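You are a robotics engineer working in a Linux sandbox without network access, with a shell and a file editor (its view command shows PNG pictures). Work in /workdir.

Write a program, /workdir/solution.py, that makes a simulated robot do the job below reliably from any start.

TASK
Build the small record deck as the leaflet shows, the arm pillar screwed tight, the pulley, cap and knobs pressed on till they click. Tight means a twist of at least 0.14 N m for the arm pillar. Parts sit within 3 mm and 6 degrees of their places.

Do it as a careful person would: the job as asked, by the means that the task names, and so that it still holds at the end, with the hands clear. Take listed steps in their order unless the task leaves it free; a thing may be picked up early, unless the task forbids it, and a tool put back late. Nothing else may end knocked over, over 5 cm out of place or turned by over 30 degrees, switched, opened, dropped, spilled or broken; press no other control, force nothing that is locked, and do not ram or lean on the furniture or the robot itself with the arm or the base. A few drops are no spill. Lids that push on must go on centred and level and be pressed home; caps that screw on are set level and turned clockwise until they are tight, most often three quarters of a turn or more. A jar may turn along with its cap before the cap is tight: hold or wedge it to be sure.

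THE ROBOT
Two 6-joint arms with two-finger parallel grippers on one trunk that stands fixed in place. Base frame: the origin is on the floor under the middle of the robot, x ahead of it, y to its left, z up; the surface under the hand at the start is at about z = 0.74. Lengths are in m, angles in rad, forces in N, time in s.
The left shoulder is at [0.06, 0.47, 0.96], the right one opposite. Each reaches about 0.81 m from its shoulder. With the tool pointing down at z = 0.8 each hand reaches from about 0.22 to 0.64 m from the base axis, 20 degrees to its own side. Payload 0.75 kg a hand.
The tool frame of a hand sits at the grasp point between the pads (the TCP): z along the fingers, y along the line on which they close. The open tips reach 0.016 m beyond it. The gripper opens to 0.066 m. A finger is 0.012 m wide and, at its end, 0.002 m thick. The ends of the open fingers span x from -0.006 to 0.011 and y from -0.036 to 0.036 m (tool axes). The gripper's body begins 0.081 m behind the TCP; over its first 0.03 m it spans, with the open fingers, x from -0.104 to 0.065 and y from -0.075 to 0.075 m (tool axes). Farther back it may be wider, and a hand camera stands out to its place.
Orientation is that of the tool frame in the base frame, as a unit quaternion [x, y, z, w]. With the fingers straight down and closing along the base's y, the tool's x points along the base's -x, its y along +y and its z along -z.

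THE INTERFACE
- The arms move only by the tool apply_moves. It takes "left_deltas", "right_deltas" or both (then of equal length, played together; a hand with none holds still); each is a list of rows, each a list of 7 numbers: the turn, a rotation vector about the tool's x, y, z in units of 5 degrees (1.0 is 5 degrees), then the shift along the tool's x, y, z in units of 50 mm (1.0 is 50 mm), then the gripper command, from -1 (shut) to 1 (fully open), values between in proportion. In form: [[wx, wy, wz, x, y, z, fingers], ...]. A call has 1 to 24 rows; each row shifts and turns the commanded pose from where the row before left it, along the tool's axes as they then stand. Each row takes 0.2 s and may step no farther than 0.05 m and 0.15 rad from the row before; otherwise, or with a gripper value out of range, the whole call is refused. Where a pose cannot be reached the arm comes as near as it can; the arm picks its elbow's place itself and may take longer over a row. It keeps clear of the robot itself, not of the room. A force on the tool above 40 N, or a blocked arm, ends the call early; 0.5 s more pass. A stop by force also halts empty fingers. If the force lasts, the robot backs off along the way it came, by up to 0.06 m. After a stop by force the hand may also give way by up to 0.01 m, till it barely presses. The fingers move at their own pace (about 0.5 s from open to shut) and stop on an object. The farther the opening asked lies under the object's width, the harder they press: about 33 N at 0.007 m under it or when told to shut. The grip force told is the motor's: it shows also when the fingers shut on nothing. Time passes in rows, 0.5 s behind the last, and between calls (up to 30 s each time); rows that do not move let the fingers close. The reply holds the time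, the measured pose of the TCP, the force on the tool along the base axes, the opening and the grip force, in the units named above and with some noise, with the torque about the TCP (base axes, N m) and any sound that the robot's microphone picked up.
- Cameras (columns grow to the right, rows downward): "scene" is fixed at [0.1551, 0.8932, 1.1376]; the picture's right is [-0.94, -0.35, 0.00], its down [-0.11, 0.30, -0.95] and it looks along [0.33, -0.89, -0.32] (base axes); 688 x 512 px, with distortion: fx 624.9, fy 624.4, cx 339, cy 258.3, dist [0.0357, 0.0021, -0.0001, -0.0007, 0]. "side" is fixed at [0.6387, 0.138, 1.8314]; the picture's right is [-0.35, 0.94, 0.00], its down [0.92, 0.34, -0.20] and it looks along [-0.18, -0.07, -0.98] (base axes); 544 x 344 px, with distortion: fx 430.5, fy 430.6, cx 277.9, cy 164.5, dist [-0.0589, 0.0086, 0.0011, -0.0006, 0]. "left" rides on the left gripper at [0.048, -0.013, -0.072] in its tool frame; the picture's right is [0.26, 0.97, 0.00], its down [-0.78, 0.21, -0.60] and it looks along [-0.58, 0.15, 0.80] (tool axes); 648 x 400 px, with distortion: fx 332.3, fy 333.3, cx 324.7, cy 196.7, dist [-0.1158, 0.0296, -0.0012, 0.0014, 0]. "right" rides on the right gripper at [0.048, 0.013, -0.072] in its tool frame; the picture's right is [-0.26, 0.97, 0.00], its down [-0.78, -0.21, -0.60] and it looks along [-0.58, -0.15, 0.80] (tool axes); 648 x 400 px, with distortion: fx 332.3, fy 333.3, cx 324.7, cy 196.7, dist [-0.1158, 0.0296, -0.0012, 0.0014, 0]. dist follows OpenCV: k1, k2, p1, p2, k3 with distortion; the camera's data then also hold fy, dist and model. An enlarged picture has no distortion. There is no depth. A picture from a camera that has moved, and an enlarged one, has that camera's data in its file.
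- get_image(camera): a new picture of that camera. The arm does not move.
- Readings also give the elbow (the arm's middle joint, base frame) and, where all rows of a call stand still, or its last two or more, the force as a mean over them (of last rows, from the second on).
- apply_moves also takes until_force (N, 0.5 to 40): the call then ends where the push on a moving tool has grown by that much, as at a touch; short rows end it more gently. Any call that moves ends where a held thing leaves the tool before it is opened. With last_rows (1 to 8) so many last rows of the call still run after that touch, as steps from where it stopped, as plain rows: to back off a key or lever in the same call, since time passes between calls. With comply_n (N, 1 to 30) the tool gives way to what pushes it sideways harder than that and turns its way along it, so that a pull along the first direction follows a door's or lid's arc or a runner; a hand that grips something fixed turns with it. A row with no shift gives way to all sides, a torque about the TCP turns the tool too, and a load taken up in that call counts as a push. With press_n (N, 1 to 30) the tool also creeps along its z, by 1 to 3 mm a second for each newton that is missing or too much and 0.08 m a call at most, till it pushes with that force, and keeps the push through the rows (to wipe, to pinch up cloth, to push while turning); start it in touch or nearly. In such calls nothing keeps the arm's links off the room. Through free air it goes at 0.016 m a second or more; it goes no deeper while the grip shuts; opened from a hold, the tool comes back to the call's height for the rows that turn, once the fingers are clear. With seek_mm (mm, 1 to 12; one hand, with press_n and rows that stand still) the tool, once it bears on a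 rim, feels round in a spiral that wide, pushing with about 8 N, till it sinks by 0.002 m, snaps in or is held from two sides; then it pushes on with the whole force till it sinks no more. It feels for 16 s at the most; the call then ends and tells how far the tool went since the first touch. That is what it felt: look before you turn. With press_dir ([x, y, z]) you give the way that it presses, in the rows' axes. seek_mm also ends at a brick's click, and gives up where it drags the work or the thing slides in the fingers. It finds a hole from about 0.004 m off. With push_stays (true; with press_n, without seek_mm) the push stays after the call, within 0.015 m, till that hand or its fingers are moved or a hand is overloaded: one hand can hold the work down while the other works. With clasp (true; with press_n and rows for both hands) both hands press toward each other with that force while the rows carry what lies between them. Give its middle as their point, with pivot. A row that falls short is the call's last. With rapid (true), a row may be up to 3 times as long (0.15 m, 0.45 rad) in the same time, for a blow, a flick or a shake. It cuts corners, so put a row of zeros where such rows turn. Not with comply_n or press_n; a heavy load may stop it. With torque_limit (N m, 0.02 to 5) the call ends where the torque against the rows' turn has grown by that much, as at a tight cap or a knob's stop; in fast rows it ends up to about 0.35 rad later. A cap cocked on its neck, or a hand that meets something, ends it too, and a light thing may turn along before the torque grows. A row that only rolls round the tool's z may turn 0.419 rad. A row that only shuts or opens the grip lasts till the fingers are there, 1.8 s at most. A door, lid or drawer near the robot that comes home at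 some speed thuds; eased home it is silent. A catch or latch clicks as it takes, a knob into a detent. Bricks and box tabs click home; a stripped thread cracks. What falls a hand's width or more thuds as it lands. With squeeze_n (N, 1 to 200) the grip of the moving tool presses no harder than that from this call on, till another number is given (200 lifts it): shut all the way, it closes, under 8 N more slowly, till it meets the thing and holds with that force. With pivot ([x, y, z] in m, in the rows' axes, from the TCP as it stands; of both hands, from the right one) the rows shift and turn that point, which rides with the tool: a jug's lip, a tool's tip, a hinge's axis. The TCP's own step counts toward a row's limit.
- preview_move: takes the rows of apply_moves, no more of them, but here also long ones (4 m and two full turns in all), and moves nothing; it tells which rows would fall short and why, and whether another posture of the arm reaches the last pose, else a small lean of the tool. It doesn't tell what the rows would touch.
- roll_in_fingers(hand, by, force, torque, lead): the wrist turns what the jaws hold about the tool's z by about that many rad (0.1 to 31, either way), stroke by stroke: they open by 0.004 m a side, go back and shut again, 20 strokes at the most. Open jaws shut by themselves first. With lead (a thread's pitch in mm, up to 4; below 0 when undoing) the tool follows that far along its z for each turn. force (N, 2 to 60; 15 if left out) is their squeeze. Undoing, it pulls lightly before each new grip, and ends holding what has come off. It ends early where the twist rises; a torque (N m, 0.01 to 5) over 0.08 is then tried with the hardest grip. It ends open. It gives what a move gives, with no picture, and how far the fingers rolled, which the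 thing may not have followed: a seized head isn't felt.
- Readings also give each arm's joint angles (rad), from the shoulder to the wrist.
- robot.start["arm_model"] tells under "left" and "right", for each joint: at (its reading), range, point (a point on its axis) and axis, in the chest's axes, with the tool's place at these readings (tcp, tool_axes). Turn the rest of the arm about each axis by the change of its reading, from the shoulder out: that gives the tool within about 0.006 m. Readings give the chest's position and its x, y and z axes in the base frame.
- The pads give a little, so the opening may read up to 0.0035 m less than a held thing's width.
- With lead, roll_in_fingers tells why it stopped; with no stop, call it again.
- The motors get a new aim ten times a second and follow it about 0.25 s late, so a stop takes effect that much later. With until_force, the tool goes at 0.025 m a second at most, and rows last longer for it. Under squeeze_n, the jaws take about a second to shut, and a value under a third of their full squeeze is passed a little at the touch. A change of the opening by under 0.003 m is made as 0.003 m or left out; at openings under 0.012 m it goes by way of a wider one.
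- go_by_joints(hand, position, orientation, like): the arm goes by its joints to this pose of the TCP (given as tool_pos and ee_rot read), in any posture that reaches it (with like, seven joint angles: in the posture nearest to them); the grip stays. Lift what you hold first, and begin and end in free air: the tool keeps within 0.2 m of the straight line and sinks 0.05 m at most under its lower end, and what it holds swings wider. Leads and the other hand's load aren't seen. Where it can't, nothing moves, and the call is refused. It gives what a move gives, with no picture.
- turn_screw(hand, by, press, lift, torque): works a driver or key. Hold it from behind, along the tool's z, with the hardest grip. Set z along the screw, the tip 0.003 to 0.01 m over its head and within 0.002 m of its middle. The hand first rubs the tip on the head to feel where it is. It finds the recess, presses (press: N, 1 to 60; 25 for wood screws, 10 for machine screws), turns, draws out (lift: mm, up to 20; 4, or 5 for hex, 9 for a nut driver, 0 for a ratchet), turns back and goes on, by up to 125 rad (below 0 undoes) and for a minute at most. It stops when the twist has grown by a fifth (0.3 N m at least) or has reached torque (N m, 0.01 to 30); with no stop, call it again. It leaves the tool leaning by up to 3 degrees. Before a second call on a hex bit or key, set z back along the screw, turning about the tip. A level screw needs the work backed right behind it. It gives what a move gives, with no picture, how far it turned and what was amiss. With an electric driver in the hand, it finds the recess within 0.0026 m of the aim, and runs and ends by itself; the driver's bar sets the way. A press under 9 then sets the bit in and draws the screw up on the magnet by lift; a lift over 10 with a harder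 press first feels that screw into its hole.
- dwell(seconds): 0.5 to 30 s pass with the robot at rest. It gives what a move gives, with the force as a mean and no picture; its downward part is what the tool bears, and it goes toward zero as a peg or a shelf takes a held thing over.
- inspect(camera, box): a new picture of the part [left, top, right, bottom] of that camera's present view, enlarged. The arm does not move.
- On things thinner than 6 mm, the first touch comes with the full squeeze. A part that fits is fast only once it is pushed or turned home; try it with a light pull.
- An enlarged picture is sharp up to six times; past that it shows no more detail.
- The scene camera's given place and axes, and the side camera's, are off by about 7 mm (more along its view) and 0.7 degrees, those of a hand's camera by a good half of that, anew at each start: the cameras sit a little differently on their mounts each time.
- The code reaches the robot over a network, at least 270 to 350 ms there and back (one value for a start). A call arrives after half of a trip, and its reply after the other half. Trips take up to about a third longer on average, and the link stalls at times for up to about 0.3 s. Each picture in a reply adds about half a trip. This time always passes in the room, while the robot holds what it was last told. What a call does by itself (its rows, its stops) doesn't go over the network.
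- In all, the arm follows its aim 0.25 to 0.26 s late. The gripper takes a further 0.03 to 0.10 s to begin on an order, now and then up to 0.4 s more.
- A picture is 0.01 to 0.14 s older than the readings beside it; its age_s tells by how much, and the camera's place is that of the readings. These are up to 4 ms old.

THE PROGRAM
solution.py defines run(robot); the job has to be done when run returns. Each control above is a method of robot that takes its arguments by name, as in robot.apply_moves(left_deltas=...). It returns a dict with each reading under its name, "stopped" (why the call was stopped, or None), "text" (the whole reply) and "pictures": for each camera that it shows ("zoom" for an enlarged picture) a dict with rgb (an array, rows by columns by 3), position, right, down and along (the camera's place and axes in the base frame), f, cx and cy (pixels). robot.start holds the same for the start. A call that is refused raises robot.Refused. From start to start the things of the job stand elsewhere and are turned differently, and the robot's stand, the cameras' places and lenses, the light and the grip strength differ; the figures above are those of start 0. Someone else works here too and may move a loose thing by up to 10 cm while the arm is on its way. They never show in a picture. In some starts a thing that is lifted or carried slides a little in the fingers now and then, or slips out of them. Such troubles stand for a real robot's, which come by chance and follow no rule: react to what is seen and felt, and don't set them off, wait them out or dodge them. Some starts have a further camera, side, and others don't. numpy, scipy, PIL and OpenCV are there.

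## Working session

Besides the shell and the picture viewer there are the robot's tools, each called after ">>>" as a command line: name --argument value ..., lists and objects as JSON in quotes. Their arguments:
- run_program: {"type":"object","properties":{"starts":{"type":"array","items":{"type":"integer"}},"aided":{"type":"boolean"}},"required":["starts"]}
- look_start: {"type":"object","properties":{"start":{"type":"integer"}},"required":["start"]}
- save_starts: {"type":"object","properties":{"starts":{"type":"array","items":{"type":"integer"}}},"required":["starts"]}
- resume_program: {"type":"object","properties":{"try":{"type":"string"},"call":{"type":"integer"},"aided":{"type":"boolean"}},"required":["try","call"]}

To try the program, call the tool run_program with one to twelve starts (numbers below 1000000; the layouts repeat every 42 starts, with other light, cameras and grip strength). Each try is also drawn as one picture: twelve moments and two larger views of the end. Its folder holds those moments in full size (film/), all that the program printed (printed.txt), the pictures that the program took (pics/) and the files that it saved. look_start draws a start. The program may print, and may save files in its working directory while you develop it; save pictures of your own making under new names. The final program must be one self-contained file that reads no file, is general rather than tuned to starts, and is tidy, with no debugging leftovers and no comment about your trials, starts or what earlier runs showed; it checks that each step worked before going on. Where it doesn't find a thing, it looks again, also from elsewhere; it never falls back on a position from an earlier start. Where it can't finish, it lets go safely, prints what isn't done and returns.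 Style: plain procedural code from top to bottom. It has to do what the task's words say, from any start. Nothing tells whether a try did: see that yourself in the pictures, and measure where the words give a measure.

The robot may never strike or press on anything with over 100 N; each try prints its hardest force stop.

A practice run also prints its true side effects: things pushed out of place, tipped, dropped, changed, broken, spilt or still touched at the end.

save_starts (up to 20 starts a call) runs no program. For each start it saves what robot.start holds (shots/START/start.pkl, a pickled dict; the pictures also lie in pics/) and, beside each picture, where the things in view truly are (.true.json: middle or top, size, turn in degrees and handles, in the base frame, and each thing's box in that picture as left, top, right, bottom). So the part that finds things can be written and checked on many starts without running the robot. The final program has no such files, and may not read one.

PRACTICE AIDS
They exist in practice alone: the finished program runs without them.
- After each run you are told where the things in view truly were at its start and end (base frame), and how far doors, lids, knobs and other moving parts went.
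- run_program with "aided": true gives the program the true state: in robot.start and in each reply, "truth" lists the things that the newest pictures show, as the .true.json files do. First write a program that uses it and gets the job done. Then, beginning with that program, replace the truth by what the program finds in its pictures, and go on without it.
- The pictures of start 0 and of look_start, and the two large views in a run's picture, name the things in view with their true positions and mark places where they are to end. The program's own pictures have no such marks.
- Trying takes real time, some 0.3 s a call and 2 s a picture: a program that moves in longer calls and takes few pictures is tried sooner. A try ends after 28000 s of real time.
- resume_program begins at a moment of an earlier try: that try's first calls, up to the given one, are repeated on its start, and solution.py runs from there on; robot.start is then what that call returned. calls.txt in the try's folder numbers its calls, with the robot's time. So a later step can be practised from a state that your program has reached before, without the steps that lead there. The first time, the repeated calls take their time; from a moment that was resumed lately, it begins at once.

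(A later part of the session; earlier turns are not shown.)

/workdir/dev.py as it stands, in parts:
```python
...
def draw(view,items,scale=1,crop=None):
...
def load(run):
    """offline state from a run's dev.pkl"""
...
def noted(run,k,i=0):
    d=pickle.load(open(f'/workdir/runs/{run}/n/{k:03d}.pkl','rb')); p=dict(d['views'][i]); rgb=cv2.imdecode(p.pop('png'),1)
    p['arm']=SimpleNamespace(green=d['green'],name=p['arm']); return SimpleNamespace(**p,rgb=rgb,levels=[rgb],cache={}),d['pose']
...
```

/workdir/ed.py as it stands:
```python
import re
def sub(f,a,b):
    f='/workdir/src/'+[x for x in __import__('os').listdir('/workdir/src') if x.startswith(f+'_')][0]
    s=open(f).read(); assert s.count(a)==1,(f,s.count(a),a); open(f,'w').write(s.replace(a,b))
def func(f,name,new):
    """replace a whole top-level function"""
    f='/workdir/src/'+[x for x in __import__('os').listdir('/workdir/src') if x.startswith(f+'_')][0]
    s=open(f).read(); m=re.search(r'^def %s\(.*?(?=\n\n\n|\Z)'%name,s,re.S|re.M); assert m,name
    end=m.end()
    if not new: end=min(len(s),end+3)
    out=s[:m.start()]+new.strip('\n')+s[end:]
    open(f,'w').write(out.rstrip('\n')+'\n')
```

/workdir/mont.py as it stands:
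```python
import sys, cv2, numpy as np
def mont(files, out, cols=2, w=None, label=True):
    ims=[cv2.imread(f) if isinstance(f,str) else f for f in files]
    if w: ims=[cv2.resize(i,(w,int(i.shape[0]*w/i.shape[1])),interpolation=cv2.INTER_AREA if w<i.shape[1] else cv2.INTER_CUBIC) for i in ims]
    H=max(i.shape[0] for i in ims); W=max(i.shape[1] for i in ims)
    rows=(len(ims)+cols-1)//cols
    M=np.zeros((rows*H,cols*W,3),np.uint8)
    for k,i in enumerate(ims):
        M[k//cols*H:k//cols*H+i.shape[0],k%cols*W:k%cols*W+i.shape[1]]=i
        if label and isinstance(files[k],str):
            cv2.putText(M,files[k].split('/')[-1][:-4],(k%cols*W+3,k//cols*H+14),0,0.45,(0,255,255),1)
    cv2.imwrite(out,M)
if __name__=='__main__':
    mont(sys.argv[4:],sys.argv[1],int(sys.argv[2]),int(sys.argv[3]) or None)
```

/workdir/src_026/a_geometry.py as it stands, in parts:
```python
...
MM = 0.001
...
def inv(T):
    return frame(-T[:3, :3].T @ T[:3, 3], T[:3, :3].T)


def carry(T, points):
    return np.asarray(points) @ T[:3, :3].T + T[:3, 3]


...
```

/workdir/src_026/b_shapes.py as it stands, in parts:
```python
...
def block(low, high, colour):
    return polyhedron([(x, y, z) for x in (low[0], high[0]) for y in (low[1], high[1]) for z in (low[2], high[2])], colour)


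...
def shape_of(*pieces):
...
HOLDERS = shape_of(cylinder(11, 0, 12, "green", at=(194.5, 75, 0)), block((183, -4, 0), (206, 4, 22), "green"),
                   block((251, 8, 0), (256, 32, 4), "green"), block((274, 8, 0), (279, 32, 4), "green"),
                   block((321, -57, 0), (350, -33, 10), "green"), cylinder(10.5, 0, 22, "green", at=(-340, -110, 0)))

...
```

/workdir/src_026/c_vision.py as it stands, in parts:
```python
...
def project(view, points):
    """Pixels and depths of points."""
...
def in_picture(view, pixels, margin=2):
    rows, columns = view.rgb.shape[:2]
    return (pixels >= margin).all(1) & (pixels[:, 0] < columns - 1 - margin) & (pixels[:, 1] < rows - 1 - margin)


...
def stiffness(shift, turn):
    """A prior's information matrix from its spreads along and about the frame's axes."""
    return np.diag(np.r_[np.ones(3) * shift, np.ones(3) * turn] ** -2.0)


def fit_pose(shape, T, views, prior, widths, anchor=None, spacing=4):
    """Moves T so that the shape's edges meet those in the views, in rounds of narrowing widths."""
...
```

```bash
cd /workdir && cat dev.py | head -70; cat src/y_dev.py
```

```text
import os, glob, pickle, json, sys, time
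ROOT=os.path.dirname(os.path.abspath(__file__)) if '__file__' in globals() and 'dev.py' in __file__ else '/workdir'
def source(): return ''.join(open(f).read() for f in sorted(glob.glob('/workdir/src/[a-w]_*.py')))
exec(compile(source(),'lib','exec'))
np.set_printoptions(precision=3,suppress=True,linewidth=200)
from mont import mont
def draw(view,items,scale=1,crop=None):
    img=np.ascontiguousarray(view.rgb[:,:,::-1]); 
    if scale!=1: img=cv2.resize(img,None,fx=scale,fy=scale,interpolation=cv2.INTER_CUBIC)
    allp=[]
    for k,(shape,T) in enumerate(items):
        e,px,n,d=visible_edges(shape,T,view,3/scale)
        px=(px+0.5)*scale-0.5; allp.append(px)
        for p in px: cv2.circle(img,(int(p[0]*16),int(p[1]*16)),8,[(0,255,0),(255,0,255),(0,255,255),(255,255,0)][k%4],-1,cv2.LINE_AA,4)
    if crop and len(allp[0]):
        lo=np.maximum(allp[0].min(0)-crop,0).astype(int); hi=(allp[0].max(0)+crop).astype(int); img=img[lo[1]:hi[1],lo[0]:hi[0]]
    return img
def fitsz(img,w,h):
    s=min(w/img.shape[1],h/img.shape[0]); return cv2.resize(img,None,fx=s,fy=s,interpolation=cv2.INTER_AREA if s<1 else cv2.INTER_CUBIC)
NAMES={'deck plinth':'plinth','idler wheel':'idler','platter spindle':'spindle','deck platter':'platter','record weight':'weight','arm rest':'rest','tone arm':'arm','counterweight':'counterweight','headshell':'headshell','motor pulley':'pulley','arm pillar':'pillar','pivot cap':'cap','deck knob':'knob'}
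def true_pose(t):
    n=NAMES[t['name']]; R=rot(EZ*t['yaw']*DEG); c=np.array(t['centre'])
    if n=='plinth': return frame([c[0],c[1],0.75+PLINTH_TOP],R)
    if n=='counterweight': R=R@rot(EX*np.pi/2)
    s=SHAPES[n].corners; return frame(c-R@(s.min(0)+s.max(0))/2,R)
class FakeRobot: pass
def load(run):
    """offline state from a run's dev.pkl"""
    import glob
    d=pickle.load(open(f'/workdir/runs/{run}/dev.pkl','rb'))
    S.board,S.parts,S.arms,S.clicks=None,[],[],0
    for n,name in enumerate(('left','right')):
        S.arms.append(SimpleNamespace(name=name,shoulder=SHOULDERS[name],held=None,grasp=None,opening=FULL_GAP,gap=0.066,state=slice(n*len(ARM_SPREADS),(n+1)*len(ARM_SPREADS)),mount=d['mounts'][name][0],given_mount=d['mounts'][name][1]))
    views=[]
    for p in d['views']:
        p=dict(p); rgb=cv2.imdecode(p.pop('png'),1); arm=S.arms[p.pop('arm')=='right']
        v=SimpleNamespace(**p,rgb=rgb,levels=[rgb],cache={},arm=arm)
        v.carried=[(fingers(v.gap),np.eye(4))]; place_view(v,v.tool); views.append(v)
    S.calibration,S.doubt=d['cal'],d['doubt']; S.prior=(S.calibration.copy(),S.doubt); S.sightings=[]
    return d,views
U6=np.r_[[1000]*3,[57.3]*3]
SURVEYS=(2,3,5,6,7,9,10,11,13,14,15,16)
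def survey_run(st,run='012'):
    d,views=load(f'{run}_start{st}'); S.board=d['board']
    th={}
    for f in glob.glob(f'/workdir/shots/{st%42}/pics/*.true.json'):
        for t in json.load(open(f))['things']: th[(t['name'],tuple(t['centre']))]=t
    th=list(th.values()); B=[t for t in th if 'board' in t['name']][0]; P=[t for t in th if t['name']=='deck plinth'][0]
    off=np.r_[(plinth_pose()[:3,3]-P['centre'])[:2],S.board[2,3]-0.75]
    S.random=np.random.default_rng(0)
    truth=[dict(t,name=NAMES[t['name']],centre=np.array(t['centre'])+off,T=shifted(true_pose(t),off)) for t in th if t['name'] in NAMES and t['name']!='deck plinth']
    return views,truth,(S.board[:3,3]-off-B['centre'])[:2]*1000,off*1000
def note(*a,**k): pass
def noted(run,k,i=0):
    d=pickle.load(open(f'/workdir/runs/{run}/n/{k:03d}.pkl','rb')); p=dict(d['views'][i]); rgb=cv2.imdecode(p.pop('png'),1)
    p['arm']=SimpleNamespace(green=d['green'],name=p['arm']); return SimpleNamespace(**p,rgb=rgb,levels=[rgb],cache={}),d['pose']
def rectify(view,T,origin,u,v,su,sv,px=10,gamma=0.6):
    a,b=np.meshgrid(np.arange(su[0],su[1],1/px),np.arange(sv[1],sv[0],-1/px))
    P=(np.array(origin)+a[...,None]*u+b[...,None]*v)*MM; pix=project(view,carry(T,P.reshape(-1,3)))[0].reshape(a.shape+(2,))
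    im=cv2.remap(view.rgb[:,:,::-1].copy(),pix.astype(np.float32),None,cv2.INTER_CUBIC); im=((im/255.)**gamma*255).astype(np.uint8)
    for x in range(int(np.ceil(su[0]/5))*5,int(su[1])+1,5):
        for y in range(int(np.ceil(sv[0]/5))*5,int(sv[1])+1,5):
            c=(int((x-su[0])*px),int((sv[1]-y)*px)); cv2.circle(im,c,2,(0,0,255) if x==0 or y==0 else (0,255,0),-1)
            if x==int(np.ceil(su[0]/5))*5: cv2.putText(im,str(y),(c[0]+3,c[1]+4),0,.4,(0,255,255))
    return im
def state(run,tag):
    d,n=pickle.load(open(f'/workdir/runs/{run}/ck_{tag}.pkl','rb')); vars(S).update(d); old=S.parts; S.parts=list_parts()
    for a,b in zip(old,S.parts):
        for key in ('pose','mounted','fastened','done','last_seen','clicks'): setattr(b,key,getattr(a,key))


# ================================================================ development hooks
import pickle, time, traceback, os
np.set_printoptions(precision=2,suppress=True,linewidth=220)
U6=np.r_[[1000]*3,[57.3]*3]
DEV=SimpleNamespace(views=[],calls=[],n=0,k=0,last_truth=None,log=None,t0=time.time())
class Spy:
    def __init__(s,r): s.r=r; s.start=r.start; s.Refused=r.Refused
    def __getattr__(s,name):
        def call(**k):
            DEV.n+=1; r=getattr(s.r,name)(**k)
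            DEV.calls.append((name,k,{a:b for a,b in r.items() if a!='pictures'}))
            if r.get('truth'): DEV.last_truth=r['truth']
            extra=[l for l in r.get('text','').split('\n') if l and not l.startswith(('left','right','t:','chest'))]
            if name not in('get_image','inspect') and (r.get('stopped') or any(w in r['text'] for w in('heard','reach'))): log('  !',name,r.get('stopped'),' | '.join(extra)[:300])
            return r
        return call
def log(*a):
    if DEV.log is None: DEV.log=open('log.txt','w')
    print('%4d %4.0f'%(DEV.n,time.time()-DEV.t0),*a,file=DEV.log,flush=True)
def dev_draw(view,items,scale=1):
    img=np.ascontiguousarray(view.rgb[:,:,::-1])
    for k,(shape,T) in enumerate(items):
        e,px,n,d=visible_edges(shape,T,view,7)
        for p in px: cv2.circle(img,(int(p[0]*16),int(p[1]*16)),14,[(0,255,0),(255,0,255),(0,255,255),(255,255,0)][k%4],-1,cv2.LINE_AA,4)
    return img
def dev_pack(v):
    d={k:x for k,x in vars(v).items() if k not in('levels','cache','arm','blockers','carried','rgb')}
    d['png']=cv2.imencode('.png',v.rgb)[1]; d['arm']=v.arm.name; d['gap']=v.arm.gap
    return d
def note(what,part,fit,views,more=None):
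    if what=='checkpoint':
        take_reading(S.robot.dwell(seconds=0.5)); return checkpoint('%d%s'%([p is part for p in S.parts].index(True),part.name))
    if what=='found': DEV.views=views; dev_dump(board=S.board); DEV.views=views=[]
    DEV.k+=1; s=''
    if fit is not None:
        s='merit %.2f edge %.2f n %d'%(getattr(fit,'merit',0),fit.score,fit.count)
        if what=='measure' or what=='plinth': s+=' moved %s'%(twist_between(more,fit.pose)*U6); more=None
        else: s+=' at %s axis %s'%(carry(fit.pose,part.middle)*1000,fit.pose[:3,2])
    name=part.name if part else 'plinth'
    for i,v in enumerate(views):
        os.makedirs('n',exist_ok=True)
        cv2.imwrite('n/%03d_%s_%s%d.jpg'%(DEV.k,what,name,i),dev_draw(v,[(SHAPES[name],fit.pose)] if fit else []))
    if views: pickle.dump(dict(views=[dict(dev_pack(v),blockers=v.blockers) for v in views],pose=fit and fit.pose,name=name,green=views[0].arm.__dict__.get('green')),open('n/%03d.pkl'%DEV.k,'wb'))
    log('#%d'%DEV.k,what,name,s,'' if more is None else more)
def dev_dump(**more):
    pickle.dump(dict(views=[dev_pack(v) for v in DEV.views],calls=DEV.calls,n0=DEV.n-len(DEV.calls),cal=S.calibration,doubt=S.doubt,
        mounts={a.name:(a.mount,a.given_mount) for a in S.arms},**more),open('dev.pkl','wb'))
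def checkpoint(tag):
    robot=S.robot; S.robot=None; reading=S.reading; S.reading={k:v for k,v in reading.items() if k!='pictures'}
    for seen in S.sightings: seen.rgb=None
    pickle.dump((vars(S),DEV.n),open('ck_%s.pkl'%tag,'wb')); S.robot=robot; log('CHECKPOINT',tag,DEV.n)
def restore(robot,path):
    d,DEV.n=pickle.load(open(path,'rb')); vars(S).update(d); S.robot=robot
    old=S.parts; S.parts=list_parts()
    for a,b in zip(old,S.parts):
        for key in ('pose','mounted','fastened','done','last_seen','clicks'):
            if hasattr(a,key): setattr(b,key,getattr(a,key))
        for arm in S.arms:
            if arm.held is a: arm.held=b
    if 'left_tool_pos' in robot.start: take_reading(robot.start)
def dev_run(robot,job):
    robot=Spy(robot)
    try: job(robot)
    except Exception: log(traceback.format_exc()); print('CRASH')
    pickle.dump((DEV.calls),open('calls.pkl','wb'))
def true_of(label):
    return [t for t in (DEV.last_truth or []) if label.split()[-1] in t['name']]
```

```bash
cd /workdir && cat > exp/hold1.py <<'E'
from dev import *
import pickle
d,n=pickle.load(open('/workdir/runs/028_start10/ck_8headshell.pkl','rb'))
board=d['board']
ims=[]
for k,i in ((914,0),(914,1),(919,0),(939,0),(916,0),(917,0)):
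    v,pose=noted('028_start10',k,i); v.blockers=[]
    im=draw(v,[(HOLDERS,board)])
    im=((im/255.)**0.7*255).astype(np.uint8)
    cv2.imwrite(f'tmp/h{len(ims)}.png',im); ims.append(f'tmp/h{len(ims)}.png')
E
./py exp/hold1.py && python3 mont.py tmp/m.png 3 560 tmp/h[0-5].png
```

```text
(no output)
```

View /workdir/tmp/m.png

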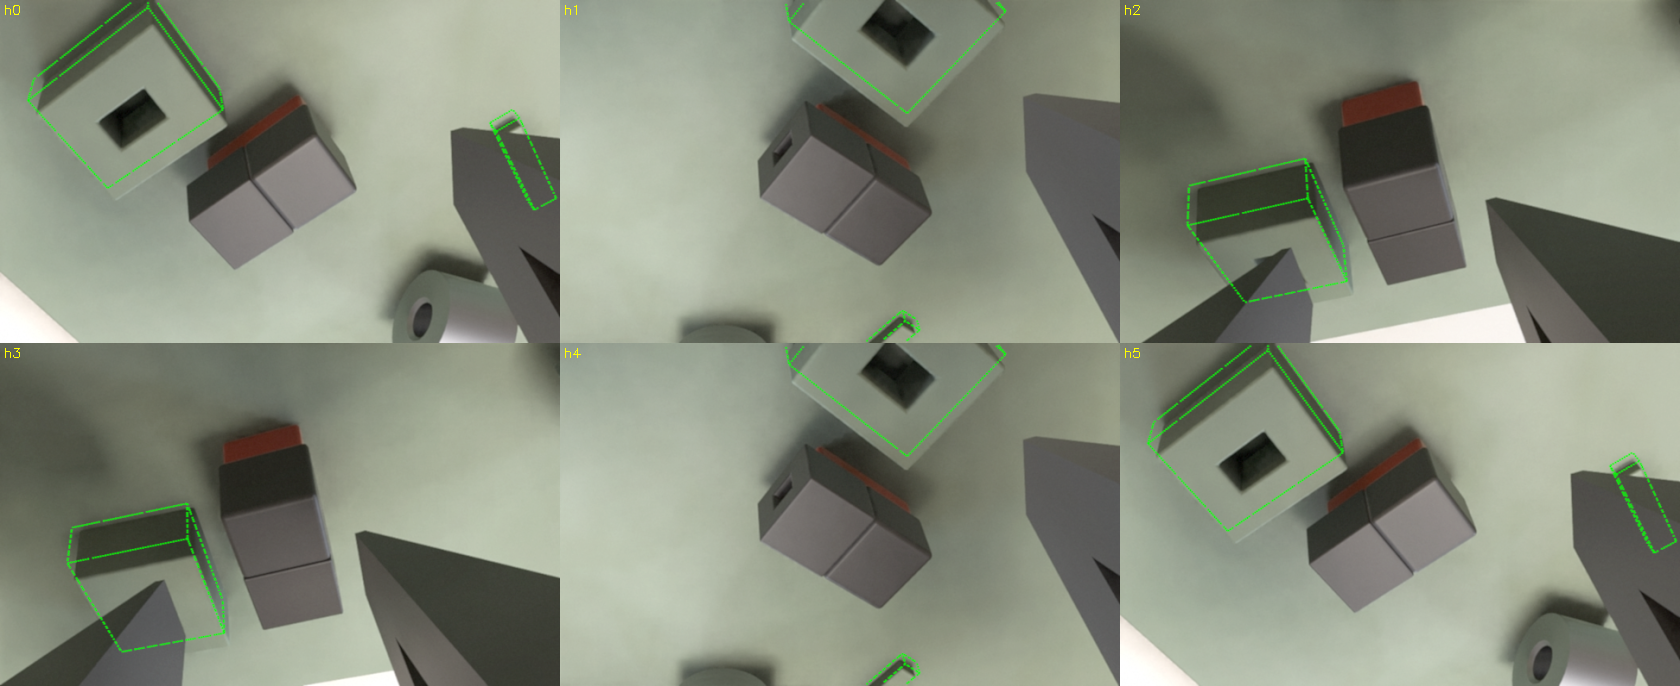

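```bash
cd /workdir && cat > exp/hold2.py <<'E'
from dev import *
import pickle
d,n=pickle.load(open('/workdir/runs/028_start10/ck_8headshell.pkl','rb'))
board=d['board']
vs=[]
for k,i in ((914,0),(914,1),(919,0),(939,0)):
    v,pose=noted('028_start10',k,i); vs.append(v)
for h in (10,12,13,14,15,16):
  for w,l in ((14,12),(14.5,12),(13.5,12),(13.5,11.5)):
    sh=shape_of(block((335-w,-45-l,0),(335+w,-45+l,h),"green"))
    f=fit_pose(sh,board,vs,stiffness((0.003,0.003,0.001),(0.001,0.001,0.002)),np.array([3,2,1,0.7,0.4])*MM)
    print(h,w,l,'%.2f'%f.score,(inv(board)@f.pose)[:3,3]*1000, carry(inv(board)@f.pose,np.array([.335,-.045,0]))*1000)
E
./py exp/hold2.py; grep -n "def fit_pose" -A12 src/c_vision.py
```

```text
10 14 12 0.31 [-0.568  1.787  1.952] [334.421 -43.292   2.21 ]
10 14.5 12 0.32 [-0.162  1.726  2.031] [334.842 -43.25    2.299]
10 13.5 12 0.33 [-0.416  1.668  1.231] [334.583 -43.341   1.373]
10 13.5 11.5 0.33 [-0.359  1.86   1.103] [334.656 -43.029   1.21 ]
12 14 12 0.48 [0.15  1.595 2.091] [335.128 -43.564   2.233]
12 14.5 12 0.44 [0.576 1.631 1.73 ] [335.55  -43.565   1.872]
12 13.5 12 0.47 [-0.225  1.461  2.193] [334.772 -43.565   2.354]
12 13.5 11.5 0.35 [-0.367  1.768  1.934] [334.639 -43.19    2.021]
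13 14 12 0.61 [0.187 1.544 1.339] [335.172 -43.574   1.383]
13 14.5 12 0.56 [0.711 1.566 1.329] [335.689 -43.596   1.331]
13 13.5 12 0.59 [-0.274  1.398  1.327] [334.732 -43.561   1.354]
13 13.5 11.5 0.47 [-0.314  1.674  1.346] [334.7   -43.222   1.334]
14 14 12 0.56 [0.263 1.346 0.545] [335.269 -43.609   0.623]
14 14.5 12 0.52 [0.82  1.507 0.526] [335.802 -43.629   0.644]
14 13.5 12 0.57 [-0.139  1.335  0.524] [334.87  -43.596   0.693]
14 13.5 11.5 0.47 [-0.187  1.6    0.54 ] [334.82  -43.345   0.68 ]
15 14 12 0.50 [ 0.288  1.313 -0.474] [335.293 -43.648  -0.463]
15 14.5 12 0.47 [ 0.851  1.529 -0.484] [335.822 -43.683  -0.449]
15 13.5 12 0.50 [-0.123  1.3   -0.502] [334.886 -43.632  -0.418]
15 13.5 11.5 0.46 [-0.172  1.478 -0.439] [334.838 -43.451  -0.351]
16 14 12 0.47 [ 0.292  1.337 -1.409] [335.297 -43.625  -1.507]
16 14.5 12 0.44 [ 0.868  1.526 -1.44 ] [335.844 -43.653  -1.513]
16 13.5 12 0.48 [-0.091  1.282 -1.467] [334.924 -43.612  -1.486]
16 13.5 11.5 0.43 [-0.168  1.423 -1.351] [334.846 -43.469  -1.298]
165:def fit_pose(shape, T, views, prior, widths, anchor=None, spacing=4):
166-    """Moves T so that the shape's edges meet those in the views, in rounds of narrowing widths."""
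167-    anchor = T if anchor is None else anchor
168-    result = SimpleNamespace(pose=T, score=0.0, count=0, information=prior, terms=[])
169-    for width in widths:
170-        terms = [t for t in (edge_terms(shape, T, v, 2.5 * width, spacing) for v in views) if t]
171-        if not terms:
172-            return result
173-        twist, pull = np.zeros(6), twist_between(T, anchor)
174-        for narrow in (1, 0.8, 0.6):
175-            information, gradient, merits = prior.copy(), prior @ pull, []
176-            for term in terms:
177-                offsets, merit, used = best_matches(term, term.jacobian @ twist, width * narrow)
```

```bash
cd /workdir && python3 - <<'E'
from ed import *
sub('b','block((321, -57, 0), (350, -33, 10), "green")','block((321, -56.5, 0), (349.5, -32, 14.5), "green")')
E
cat > exp/hold3.py <<'E'
from dev import *
import pickle,glob,os
run='028_start18'
d,n=pickle.load(open(f'/workdir/runs/{run}/ck_8headshell.pkl','rb'))
board=d['board']
best={}
for f in sorted(glob.glob(f'/workdir/runs/{run}/n/*.pkl')):
    k=int(os.path.basename(f)[:-4])
    v,pose=noted(run,k,0)
    for j,s in enumerate(HOLDERS.solids):
        c=carry(board,s.corners); px,dep=project(v,c)
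        if (dep>0.02).all() and in_picture(v,px,5).all():
            best.setdefault(j,[]).append((np.ptp(px,axis=0).max(),k))
ims=[]
for j in (0,1,2,5):
  for _,k in sorted(best[j])[::-1][:6:3]:
    v,pose=noted(run,k,0); v.blockers=[]
    im=draw(v,[(HOLDERS,board)])
    im=((im/255.)**0.7*255).astype(np.uint8)
    cv2.imwrite(f'tmp/h{len(ims)}.png',im); ims.append(f'tmp/h{len(ims)}.png')
E
./py exp/hold3.py && python3 mont.py tmp/m.png 4 480 tmp/h[0-7].png
```

```text
(no output)
```

View /workdir/tmp/m.png

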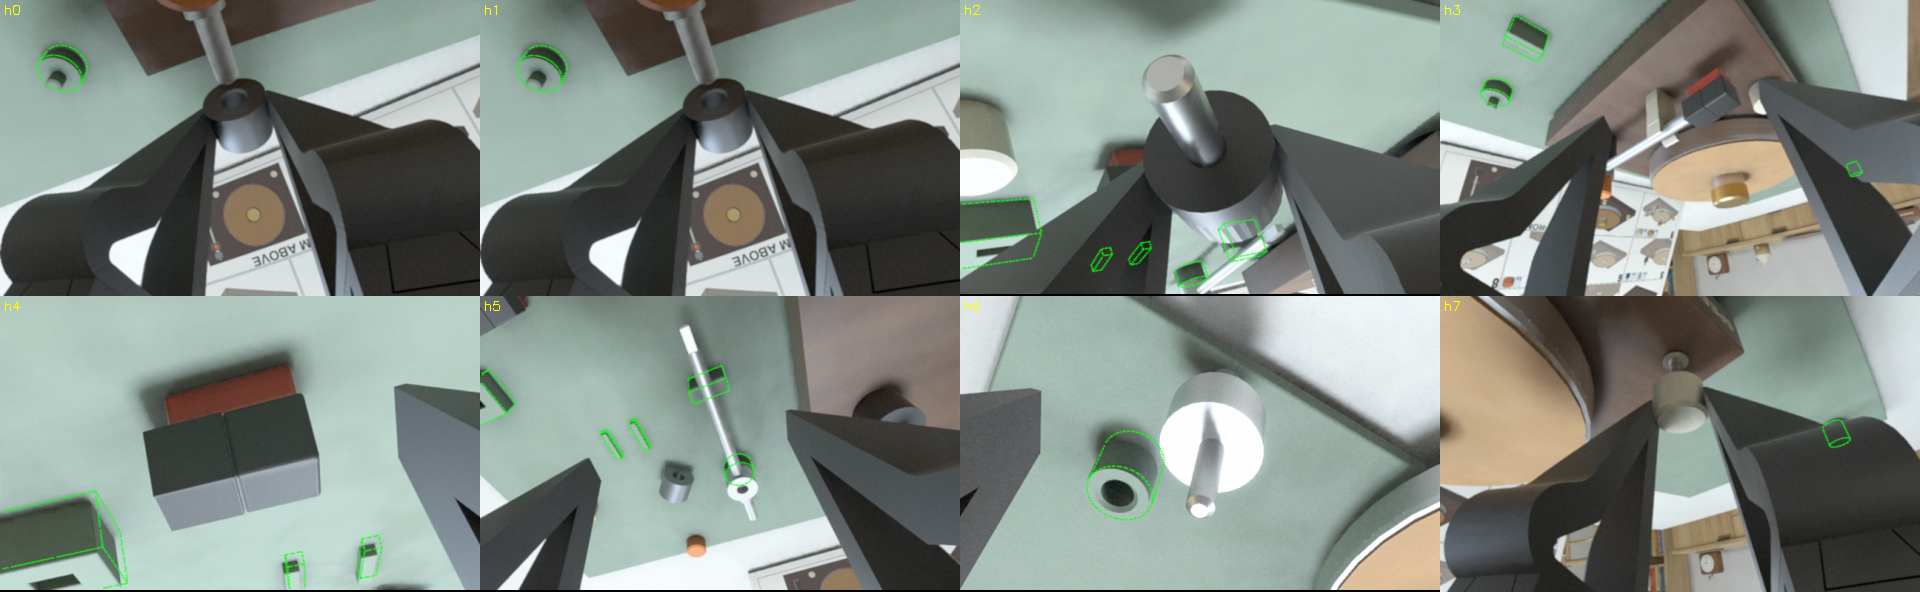

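```bash
cd /workdir && W=130 ./lg 028_start10 0pulley 1idler 'plinth merit' | sed -n 1,62p; grep -c "did not sit" runs/02[2-8]_*/log.txt | grep -v ":0"
```

```text
76 CHECKPOINT 0pulley 76
81 #3 examine pulley merit 0.75 edge 0.79 n 317 at [310.68 25.41 748.17] axis [-1. -0. 0.02] 
81 #4 plan pulley ('right', 24, (0.33), (0.64))
85 #5 measure pulley merit 0.71 edge 0.77 n 206 moved [-0.21 0.24 0.32 0.01 -0.84 0.62] 
86 #6 close plinth [0.51 0.04 0.24 2.6]
87 #7 close plinth [-0.01 -0.34 -0. 2.02]
88 #8 close plinth [-0.32 -1.3 -0.15 1.44]
89 #9 close plinth [0.36 0.6 0.17 -0.68]
90 #10 closed pulley [12.9 -0.41 0.6 -0.98]
93 #11 measure pulley merit 0.59 edge 0.78 n 199 moved [-0.07 0.24 -0.18 0.07 -0.45 -0.18] 
93 #12 measure pulley merit 0.59 edge 0.78 n 197 moved [-0.13 0.25 -0.14 0.12 -0.45 -0.19] 
96 #13 measure pulley merit 0.51 edge 0.81 n 204 moved [0.4 0.03 -0.21 0.21 0.15 -0.04] 
96 #14 measure pulley merit 0.51 edge 0.81 n 203 moved [0.4 0.03 -0.2 0.24 0.17 -0.07] 
99 #17 measure pulley merit 0.47 edge 0.74 n 80 moved [0.02 0.09 0.27 0.17 -0.47 0.02] 
99 #18 measure pulley merit 0.48 edge 0.76 n 79 moved [0.02 0.09 0.42 0.36 -0.83 0.03] 
99 #19 close plinth [-1.28 -3.42 0. 10.63]
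100 #20 close plinth [0.81 -1.38 0. 2.63]
101 #21 close plinth [1.34 -1.23 0. -0.14]
102 #22 close plinth [0.52 -0.63 0. -0.34]
103 #23 close plinth [-0.82 0.67 -0. -0.76]
104 #24 close plinth [-0.24 0.48 -0. -0.96]
105 #25 slide pulley [7.54 7.59 0.12 0.47 -0. -1. -2.2 4.]
106 #26 slide pulley [5.54 7.7 0.02 0.23 -0. -3.7 -2. 4.3]
107 #27 slide pulley [3.54 7.63 -0.04 0.17 -0. -3.2 -2.1 6.7]
108 #28 slide pulley [1.54 7.64 -0.07 0.14 -0. -2.3 -3. 7.3]
108 #29 retry pulley [-0.15 -0.25 0. 7.64]
110 #30 close plinth [0.77 -0.87 0. -0.18]
111 #31 close plinth [0.78 -0.87 0. 0.33]
112 #32 close plinth [-1.11 0.5 -0. 1.13]
113 #33 close plinth [-0.08 0.01 0. 1.23]
114 #34 slide pulley [9.73 12.03 0.12 -0.1 0. 1.8 2.7 -3.5]
115 #35 slide pulley [7.73 12.45 0.33 -0.32 0. 0.1 0.1 -2.4]
116 #36 slide pulley [5.73 11.39 0.77 0.68 -0. 2.7 4.7 -4.2]
116 #37 retry pulley [-0.74 -1.19 0. 11.39]
118 #38 close plinth [2.38 4.93 -0. 2.78]
119 #39 close plinth [0.84 2.56 -0. 4.44]
120 #40 close plinth [-0.03 0.65 -0. 6.32]
121 #41 close plinth [-0.46 0.11 -0. 7.44]
122 #42 close plinth [-0.27 -0.77 0. 7.94]
123 #43 close plinth [0.22 0.16 -0. 7.21]
124 #44 close plinth [0.22 0.05 -0. 7.51]
125 #45 close plinth [-0.08 -0.19 0. 8.32]
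127 #46 slide pulley [16. 16.19 0.35 0.18 -0. 1.5 2.5 0.8]
128 #47 slide pulley [14. 12.19 0.37 1.11 -0. -2.6 -5.5 2.5]
128 #48 close plinth [0.37 1.11 -0. 1.69]
129 #49 close plinth [-0.12 0.3 -0. 0.79]
130 #50 slide pulley [9.29 9.27 -0.22 0.21 -0. -2. -4.5 3.5]
131 #51 slide pulley [7.27 9.18 -0.91 -0.63 0. -4.1 -5.7 5.2]
131 #52 close plinth [-0.91 -0.63 0. -1.32]
132 #53 close plinth [-1.46 -0.28 0. -0.68]
133 #54 close plinth [-0.29 0.13 -0. -1.28]
134 #55 close plinth [-0.01 0.33 -0. -1.27]
135 #56 close plinth [-0. 0.44 -0. -1.37]
136 #57 close plinth [-0.01 0.43 -0. -1.28]
137 #58 close plinth [0.01 0.4 -0. -1.29]
138 #59 close plinth [0.01 0.39 -0. -1.29]
140 #60 slide pulley [7.21 9.2 -0.07 0.36 -0. -0.7 0.8 5.1]
141 #61 slide pulley [5.21 9.21 -0.07 0.44 -0. 0.2 0.8 3.2]
142 #62 slide pulley [3.21 9.24 -0.2 0.29 -0. -2.7 -0.6 6.5]
142 #63 retry pulley [0.74 1.19 -0. 9.24]
144 #64 close plinth [-1.7 0.51 -0. 1.44]
145 #65 close plinth [-0.48 0.63 -0. 1.04]
runs/022_start0/log.txt:1
runs/022_start2/log.txt:1
runs/022_start4/log.txt:1
runs/026_start13/log.txt:1
```

```bash
cd /workdir && grep -n "seek" -B14 -A14 src_026/k_*.py | head -60; cat exp/sb.py; ./py exp/sb.py runs/028_* | tail -100 | cut -c1-150
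```

```text
281-        share = 0.8 if short > part.depth - 1.5 * MM else 0.3
282-        must(nudge(arm, mouth, across * share + way * (short - aim), way, free=aim > part.depth))
283-        across, short = miss_of(arm, tool, mouth, way)
284-        note('slide', arm.held, None, [], np.r_[np.r_[aim, short, across] * 1000, force_on(arm)])
285-        base_has_moved = part.level and -8 * MM < short < min(-1.5 * MM, before - 0.7 * MM)
286-        if short - aim > (3.5 if part.level and entering else 5) * MM or (aim < -2.9 * MM and not base_has_moved):
287-            break
288-    return short
289-
290-
291-def feel_in(arm, tool, way, mouth):
292-    """Feels round for the hole; returns how far short of its seat the part is then."""
293-    depth = arm.held.depth
294-    if not arm.held.level:
295:        send_rows(arm, np.zeros((4, 6)), press_n=9, seek_mm=4, press_dir=[float(v) for v in way @ true_tool(arm)[:3, :3]])
296-        across, short = miss_of(arm, tool, mouth, way)
297:        note('seek', arm.held, None, [], (np.r_[short, across] * 1000, force_on(arm), S.reading["stopped"]))
298-        return short if norm(across) < 6 * MM else depth
299-    # A steady level push would shove the plinth along, so the places round the reckoned one are tried one by one.
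300-    for angle in np.array([0, 180, 60, 240, 120, 300]) * DEG:
301-        must(lean(arm, np.zeros(3), mouth))
302-        must(nudge(arm, mouth, -way * 3 * MM, way, free=False))
303-        short = slide_in(arm, shifted(tool, rot(way * angle) @ EZ * 1.5 * MM), way, mouth)
304-        if short < depth - 4 * MM:
305-            break
306-    return short
307-
308-
309-def install(arm, tool):
310-    part = arm.held
311-    tool, way, mouth = line_up(arm, tool)
# sb.py RUN...: per vertical insertion: tilt, across at the mouth and when deep, along the camera's ray / sideways
import sys,re,pickle,numpy as np,os
from scipy.spatial.transform import Rotation as Ro
DEPTH=dict(pulley=9.5,idler=13,spindle=22,platter=26,rest=13,pillar=13.8,arm=25,cap=9,headshell=13,counterweight=23.5,weight=10,knob=10)
rows=[]
for run in sys.argv[1:]:
    if not os.path.exists(run+'/calls.pkl'): continue
    calls=pickle.load(open(run+'/calls.pkl','rb')); cur=[]; seek=None
    def flush():
        if not cur or cur[0][1] in('headshell','counterweight'): return
        n,name,_=cur[0]; c=calls[n-1]; side='left' if 'left_deltas' in c[1] else 'right'
        R=Ro.from_quat(c[2][side+'_ee_rot']).as_matrix(); ray=R@np.array([-0.045,0.013 if side=='left' else -0.013,0.082]); h=ray[:2]/np.linalg.norm(ray[:2]); s=np.array([-h[1],h[0]])
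        D=DEPTH[name]; ent=[v for _,_,v in cur if v[1]<D-0.3][:1] or [cur[-1][2]]
        last=cur[-1][2]; f=lambda a:(a@h,a@s)
        rows.append((name,run[5:].replace('start',''),side[0],np.degrees(np.arccos(-R[2,2])),*f(ent[0][2:4]),D-last[1],*f(last[2:4]),*( (D-seek[0],*f(seek[1:3])) if seek is not None else ())))
    for l in open(run+'/log.txt'):
        m=re.match(r'\s*(\d+)\s+\d+ #\d+ (\w+) (\w+)\s+(.*)',l)
        if not m: continue
        if m[2]=='slide': cur.append((int(m[1]),m[3],np.array(m[4].strip('[]\n ').split(),float)))
        elif m[2]=='seek': seek=np.array(re.search(r'\[([^\]]*)\]',m[4])[1].split(','),float)
        elif m[2]!='close': flush(); cur=[]; seek=None
import collections
by=collections.defaultdict(list)
for r in rows: by[r[0]].append(r)
for name,rs in by.items():
    a=np.array([r[4:9] for r in rs if len(r)==9])
    print('%-8s n %d ok: entry %5.1f %5.1f (sd %.1f %.1f) deep %5.1f %5.1f (sd %.1f %.1f)'%(name,len(rs),*a[:,:2].mean(0),*a[:,:2].std(0),*a[:,3:].mean(0),*a[:,3:].std(0)))
    for r in rs:
        if len(r)>9: print('    ',r[1],r[2],'tilt %2.0f entry %4.1f %4.1f | stall %4.1f: %4.1f %4.1f | seek %4.1f: %4.1f %4.1f'%r[3:])
pulley   n 30 ok: entry  -0.2  -0.0 (sd 0.6 0.8) deep  -0.5  -0.1 (sd 1.0 0.9)
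idler    n 8 ok: entry   0.3  -0.1 (sd 0.4 0.5) deep  -0.5  -0.1 (sd 0.5 0.4)
spindle  n 7 ok: entry  -0.2  -0.0 (sd 0.6 0.3) deep  -0.8   0.3 (sd 0.5 0.4)
platter  n 7 ok: entry   0.6   0.1 (sd 0.7 0.7) deep  -0.1   0.2 (sd 0.9 0.5)
rest     n 7 ok: entry  -0.5  -0.2 (sd 0.2 0.3) deep  -0.9  -0.4 (sd 0.5 0.4)
pillar   n 11 ok: entry   0.3  -0.1 (sd 0.6 0.7) deep  -0.8   0.1 (sd 0.6 0.6)
arm      n 7 ok: entry   0.2   0.1 (sd 0.8 0.3) deep   0.2  -0.2 (sd 0.7 0.6)
cap      n 8 ok: entry  -0.0  -0.3 (sd 0.5 0.4) deep  -1.0  -0.2 (sd 0.7 0.3)
weight   n 6 ok: entry   0.0  -0.3 (sd 0.5 0.2) deep  -0.6   0.3 (sd 1.1 0.4)
knob     n 14 ok: entry  -0.2  -0.0 (sd 0.8 0.4) deep  -0.8   0.0 (sd 0.7 0.3)
```

```bash
cd /workdir && cat > exp/sb2.py <<'E'
exec(open('/workdir/exp/sb.py').read().split('import collections')[0])
import collections
prev=None; out=[]
for r in rows:
    key=(r[0],r[1],round(r[3]/6))
    if prev and key[:2]==prev[:2] and r[0]!='knob' and abs(key[2]-prev[2])<2: out[-1][3]+=1; continue
    prev=key; out.append([r[3],r[0],r[1],1,r[6],len(r)>9])
for lo,hi in ((0,15),(15,30),(30,40),(40,50),(50,58),(58,90)):
    s=[o for o in out if lo<=o[0]<hi]
    print(lo,hi,len(s),'first-try fail',[(o[1],o[2],int(o[0])) for o in s if o[5] or o[4]<4])
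E
./py exp/sb2.py runs/02[2568]_* | cut -c1-700
```

```text
0 15 90 first-try fail [('arm', '022_0', 8), ('spindle', '022_17', 9), ('pulley', '025_1', 7), ('pulley', '025_12', 14), ('arm', '025_5', 3), ('idler', '025_7', 9), ('idler', '026_7', 8), ('idler', '028_10', 2)]
15 30 71 first-try fail [('knob', '022_0', 23), ('knob', '022_0', 18), ('idler', '022_8', 25), ('idler', '025_1', 16), ('spindle', '025_10', 18), ('knob', '025_6', 25), ('spindle', '025_9', 23), ('knob', '026_3', 25), ('pulley', '028_19', 20)]
30 40 39 first-try fail [('pulley', '022_0', 34), ('pillar', '022_17', 31), ('knob', '022_17', 32), ('knob', '022_4', 30), ('idler', '025_11', 38), ('weight', '025_11', 35), ('cap', '025_12', 34), ('cap', '026_12', 34), ('rest', '026_13', 32), ('arm', '026_13', 34), ('rest', '026_7', 35), ('knob', '028_10', 37)]
40 50 28 first-try fail [('idler', '022_0', 46), ('knob', '022_2', 47), ('knob', '025_6', 45), ('arm', '026_13', 46), ('pillar', '026_7', 48), ('cap', '026_7', 43), ('cap', '028_13', 47), ('knob', '028_14', 47)]
50 58 14 first-try fail [('pillar', '022_8', 52), ('pulley', '025_11', 53), ('arm', '026_7', 54), ('pillar', '028_14', 55)]
58 90 6 first-try fail [('rest', '022_17', 63), ('pulley', '025_10', 65), ('pillar', '025_5', 66), ('knob', '026_7', 64), ('pulley', '028_10', 66)]
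```

```bash
cd /workdir && grep -n -A40 "#722 SETBACK" runs/028_start13/log.txt | sed -E 's/ +/ /g' | cut -c1-130; python3 mont.py tmp/m.png 4 480 runs/028_start13/n/72[3-6]_*.jpg runs/028_start13/n/74[3-6]_*.jpg
```

```text
738:1075 2896 #722 SETBACK plinth counterweight: the arm was stopped
739-1080 2905 #723 plinth plinth merit 0.00 edge 0.21 n 142 moved [ -2.49 -15.33 0.04 -0.03 0.01 -1.74] 
740-1082 2908 #724 plinth plinth merit 0.00 edge 0.22 n 147 moved [ -2.2 -15.36 0.05 0. 0. -1.94] 
741-1086 2922 #725 plinth plinth merit 0.00 edge 0.48 n 146 moved [ 1.54 -13.57 -0.16 -0.04 -0.02 -0.09] 
742-1090 2937 #726 plinth plinth merit 0.00 edge 0.42 n 198 moved [ -3.86 -11.65 -0.27 -0.04 0. -0.04] 
743-1090 2937 #727 SETBACK plinth counterweight: the plinth cannot be found
744-1092 2940 #728 plinth plinth merit 0.00 edge 0.22 n 146 moved [ -1.48 -15.52 0.05 -0.03 -0. -1.99] 
745-1094 2943 #729 plinth plinth merit 0.00 edge 0.19 n 120 moved [ 3.19 -0.58 0.02 0. -0.01 -0.66] 
746-1098 2958 #730 plinth plinth merit 0.00 edge 0.48 n 174 moved [ 8.99 -15.43 -0.18 -0.06 -0.03 0.08] 
747-1102 2972 #731 plinth plinth merit 0.00 edge 0.43 n 200 moved [ -2.91 -12.65 -0.18 -0.03 -0.01 -0.06] 
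748-1102 2972 #732 SETBACK plinth counterweight: the plinth cannot be found
749-1104 2976 #733 plinth plinth merit 0.00 edge 0.21 n 152 moved [ -7.2 -14.63 0.01 -0.02 0.03 -2.13] 
750-1106 2979 #734 plinth plinth merit 0.00 edge 0.20 n 138 moved [ -1.41 -11.97 0.01 -0. 0. 0.04] 
751-1110 2993 #735 plinth plinth merit 0.00 edge 0.47 n 149 moved [ 1.26 -13.21 -0.21 -0.05 -0.02 0.05] 
752-1114 3008 #736 plinth plinth merit 0.00 edge 0.43 n 197 moved [ -3.42 -12.54 -0.23 -0.03 -0. -0.17] 
753-1114 3008 #737 SETBACK plinth counterweight: the plinth cannot be found
754-1116 3012 #738 plinth plinth merit 0.00 edge 0.22 n 154 moved [ -6.49 -14.61 0.01 -0.02 0.02 -2.14] 
755-1118 3015 #739 plinth plinth merit 0.00 edge 0.20 n 135 moved [ -1.98 -12.66 -0.01 -0. 0.01 0.15] 
756-1122 3030 #740 plinth plinth merit 0.00 edge 0.47 n 176 moved [ 8.65 -15.92 -0.15 -0.06 -0.03 -0.08] 
757-1126 3045 #741 plinth plinth merit 0.00 edge 0.45 n 201 moved [ -2.5 -13.31 -0.16 -0.03 -0.02 -0.13] 
758-1126 3045 #742 SETBACK plinth counterweight: the plinth cannot be found
759-1128 3048 #743 plinth plinth merit 0.00 edge 0.24 n 158 moved [ -7.2 -14.94 0.06 -0.02 0.02 -2.59] 
760-1130 3051 #744 plinth plinth merit 0.00 edge 0.20 n 119 moved [ 4.07 -0.86 0.01 -0. -0.01 -0.62] 
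761-1134 3067 #745 plinth plinth merit 0.00 edge 0.51 n 173 moved [ 9.52 -15.52 -0.13 -0.05 -0.03 0.1 ] 
762-1136 3071 #746 plinth plinth merit 0.00 edge 0.72 n 218 moved [ 2.18 -0.81 -0.19 -0.08 -0.07 0.15] 
763-1138 3077 #747 plinth plinth merit 0.00 edge 0.00 n 0 moved [0. 0. 0. 0. 0. 0.] 
764-1140 3080 #748 plinth plinth merit 0.00 edge 0.00 n 0 moved [0. 0. 0. 0. 0. 0.] 
765-1142 3084 #749 plinth plinth merit 0.00 edge 0.87 n 8 moved [-0.03 0.04 0.07 0.01 -0.01 0.01] 
766-1144 3087 #750 plinth plinth merit 0.00 edge 0.00 n 0 moved [0. 0. 0. 0. 0. 0.] 
767-1147 3093 #751 plinth plinth merit 0.00 edge 0.64 n 53 moved [-0.03 -0.07 0.21 -0.02 -0.02 -0. ] 
768-1149 3097 #752 plinth plinth merit 0.00 edge 0.70 n 26 moved [-0.03 -0.01 -0.07 0. 0. -0.01] 
769-1151 3101 #753 plinth plinth merit 0.00 edge 0.00 n 0 moved [0. 0. 0. 0. 0. 0.] 
770-1153 3103 #754 plinth plinth merit 0.00 edge 0.00 n 0 moved [0. 0. 0. 0. 0. 0.] 
771-1153 3104 #755 board plinth [-0.3 -0.04 0.54 0. 0. 0.05]
772-1155 3108 #756 plinth plinth merit 0.00 edge 0.62 n 167 moved [ 0.12 0.47 -0.55 0.08 -0.05 -0.04] 
773-1157 3112 #757 plinth plinth merit 0.00 edge 0.83 n 200 moved [-0.15 -0.81 0.31 -0.09 0.01 -0.02] 
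774-1159 3114 #758 plinth plinth merit 0.00 edge 0.83 n 231 moved [ 0.5 -0.99 0.41 -0.15 -0.05 -0.01] 
775-1162 3123 #759 plinth plinth merit 0.00 edge 0.61 n 260 moved [ 0.26 -0.26 0.05 0.02 -0.03 -0. ] 
776-1164 3126 #760 plinth plinth merit 0.00 edge 0.85 n 69 moved [-0.03 0.01 0.03 0.01 0. 0.01] 
777-1166 3129 #761 plinth plinth merit 0.00 edge 0.77 n 98 moved [ 0.15 0.08 -0.06 0.02 -0.05 0.02] 
778-1170 3158 #762 examine counterweight merit 0.18 edge 0.33 n 454 at [252.36 -77.37 756.67] axis [ 0.98 0.01 -0.2 ] 
```

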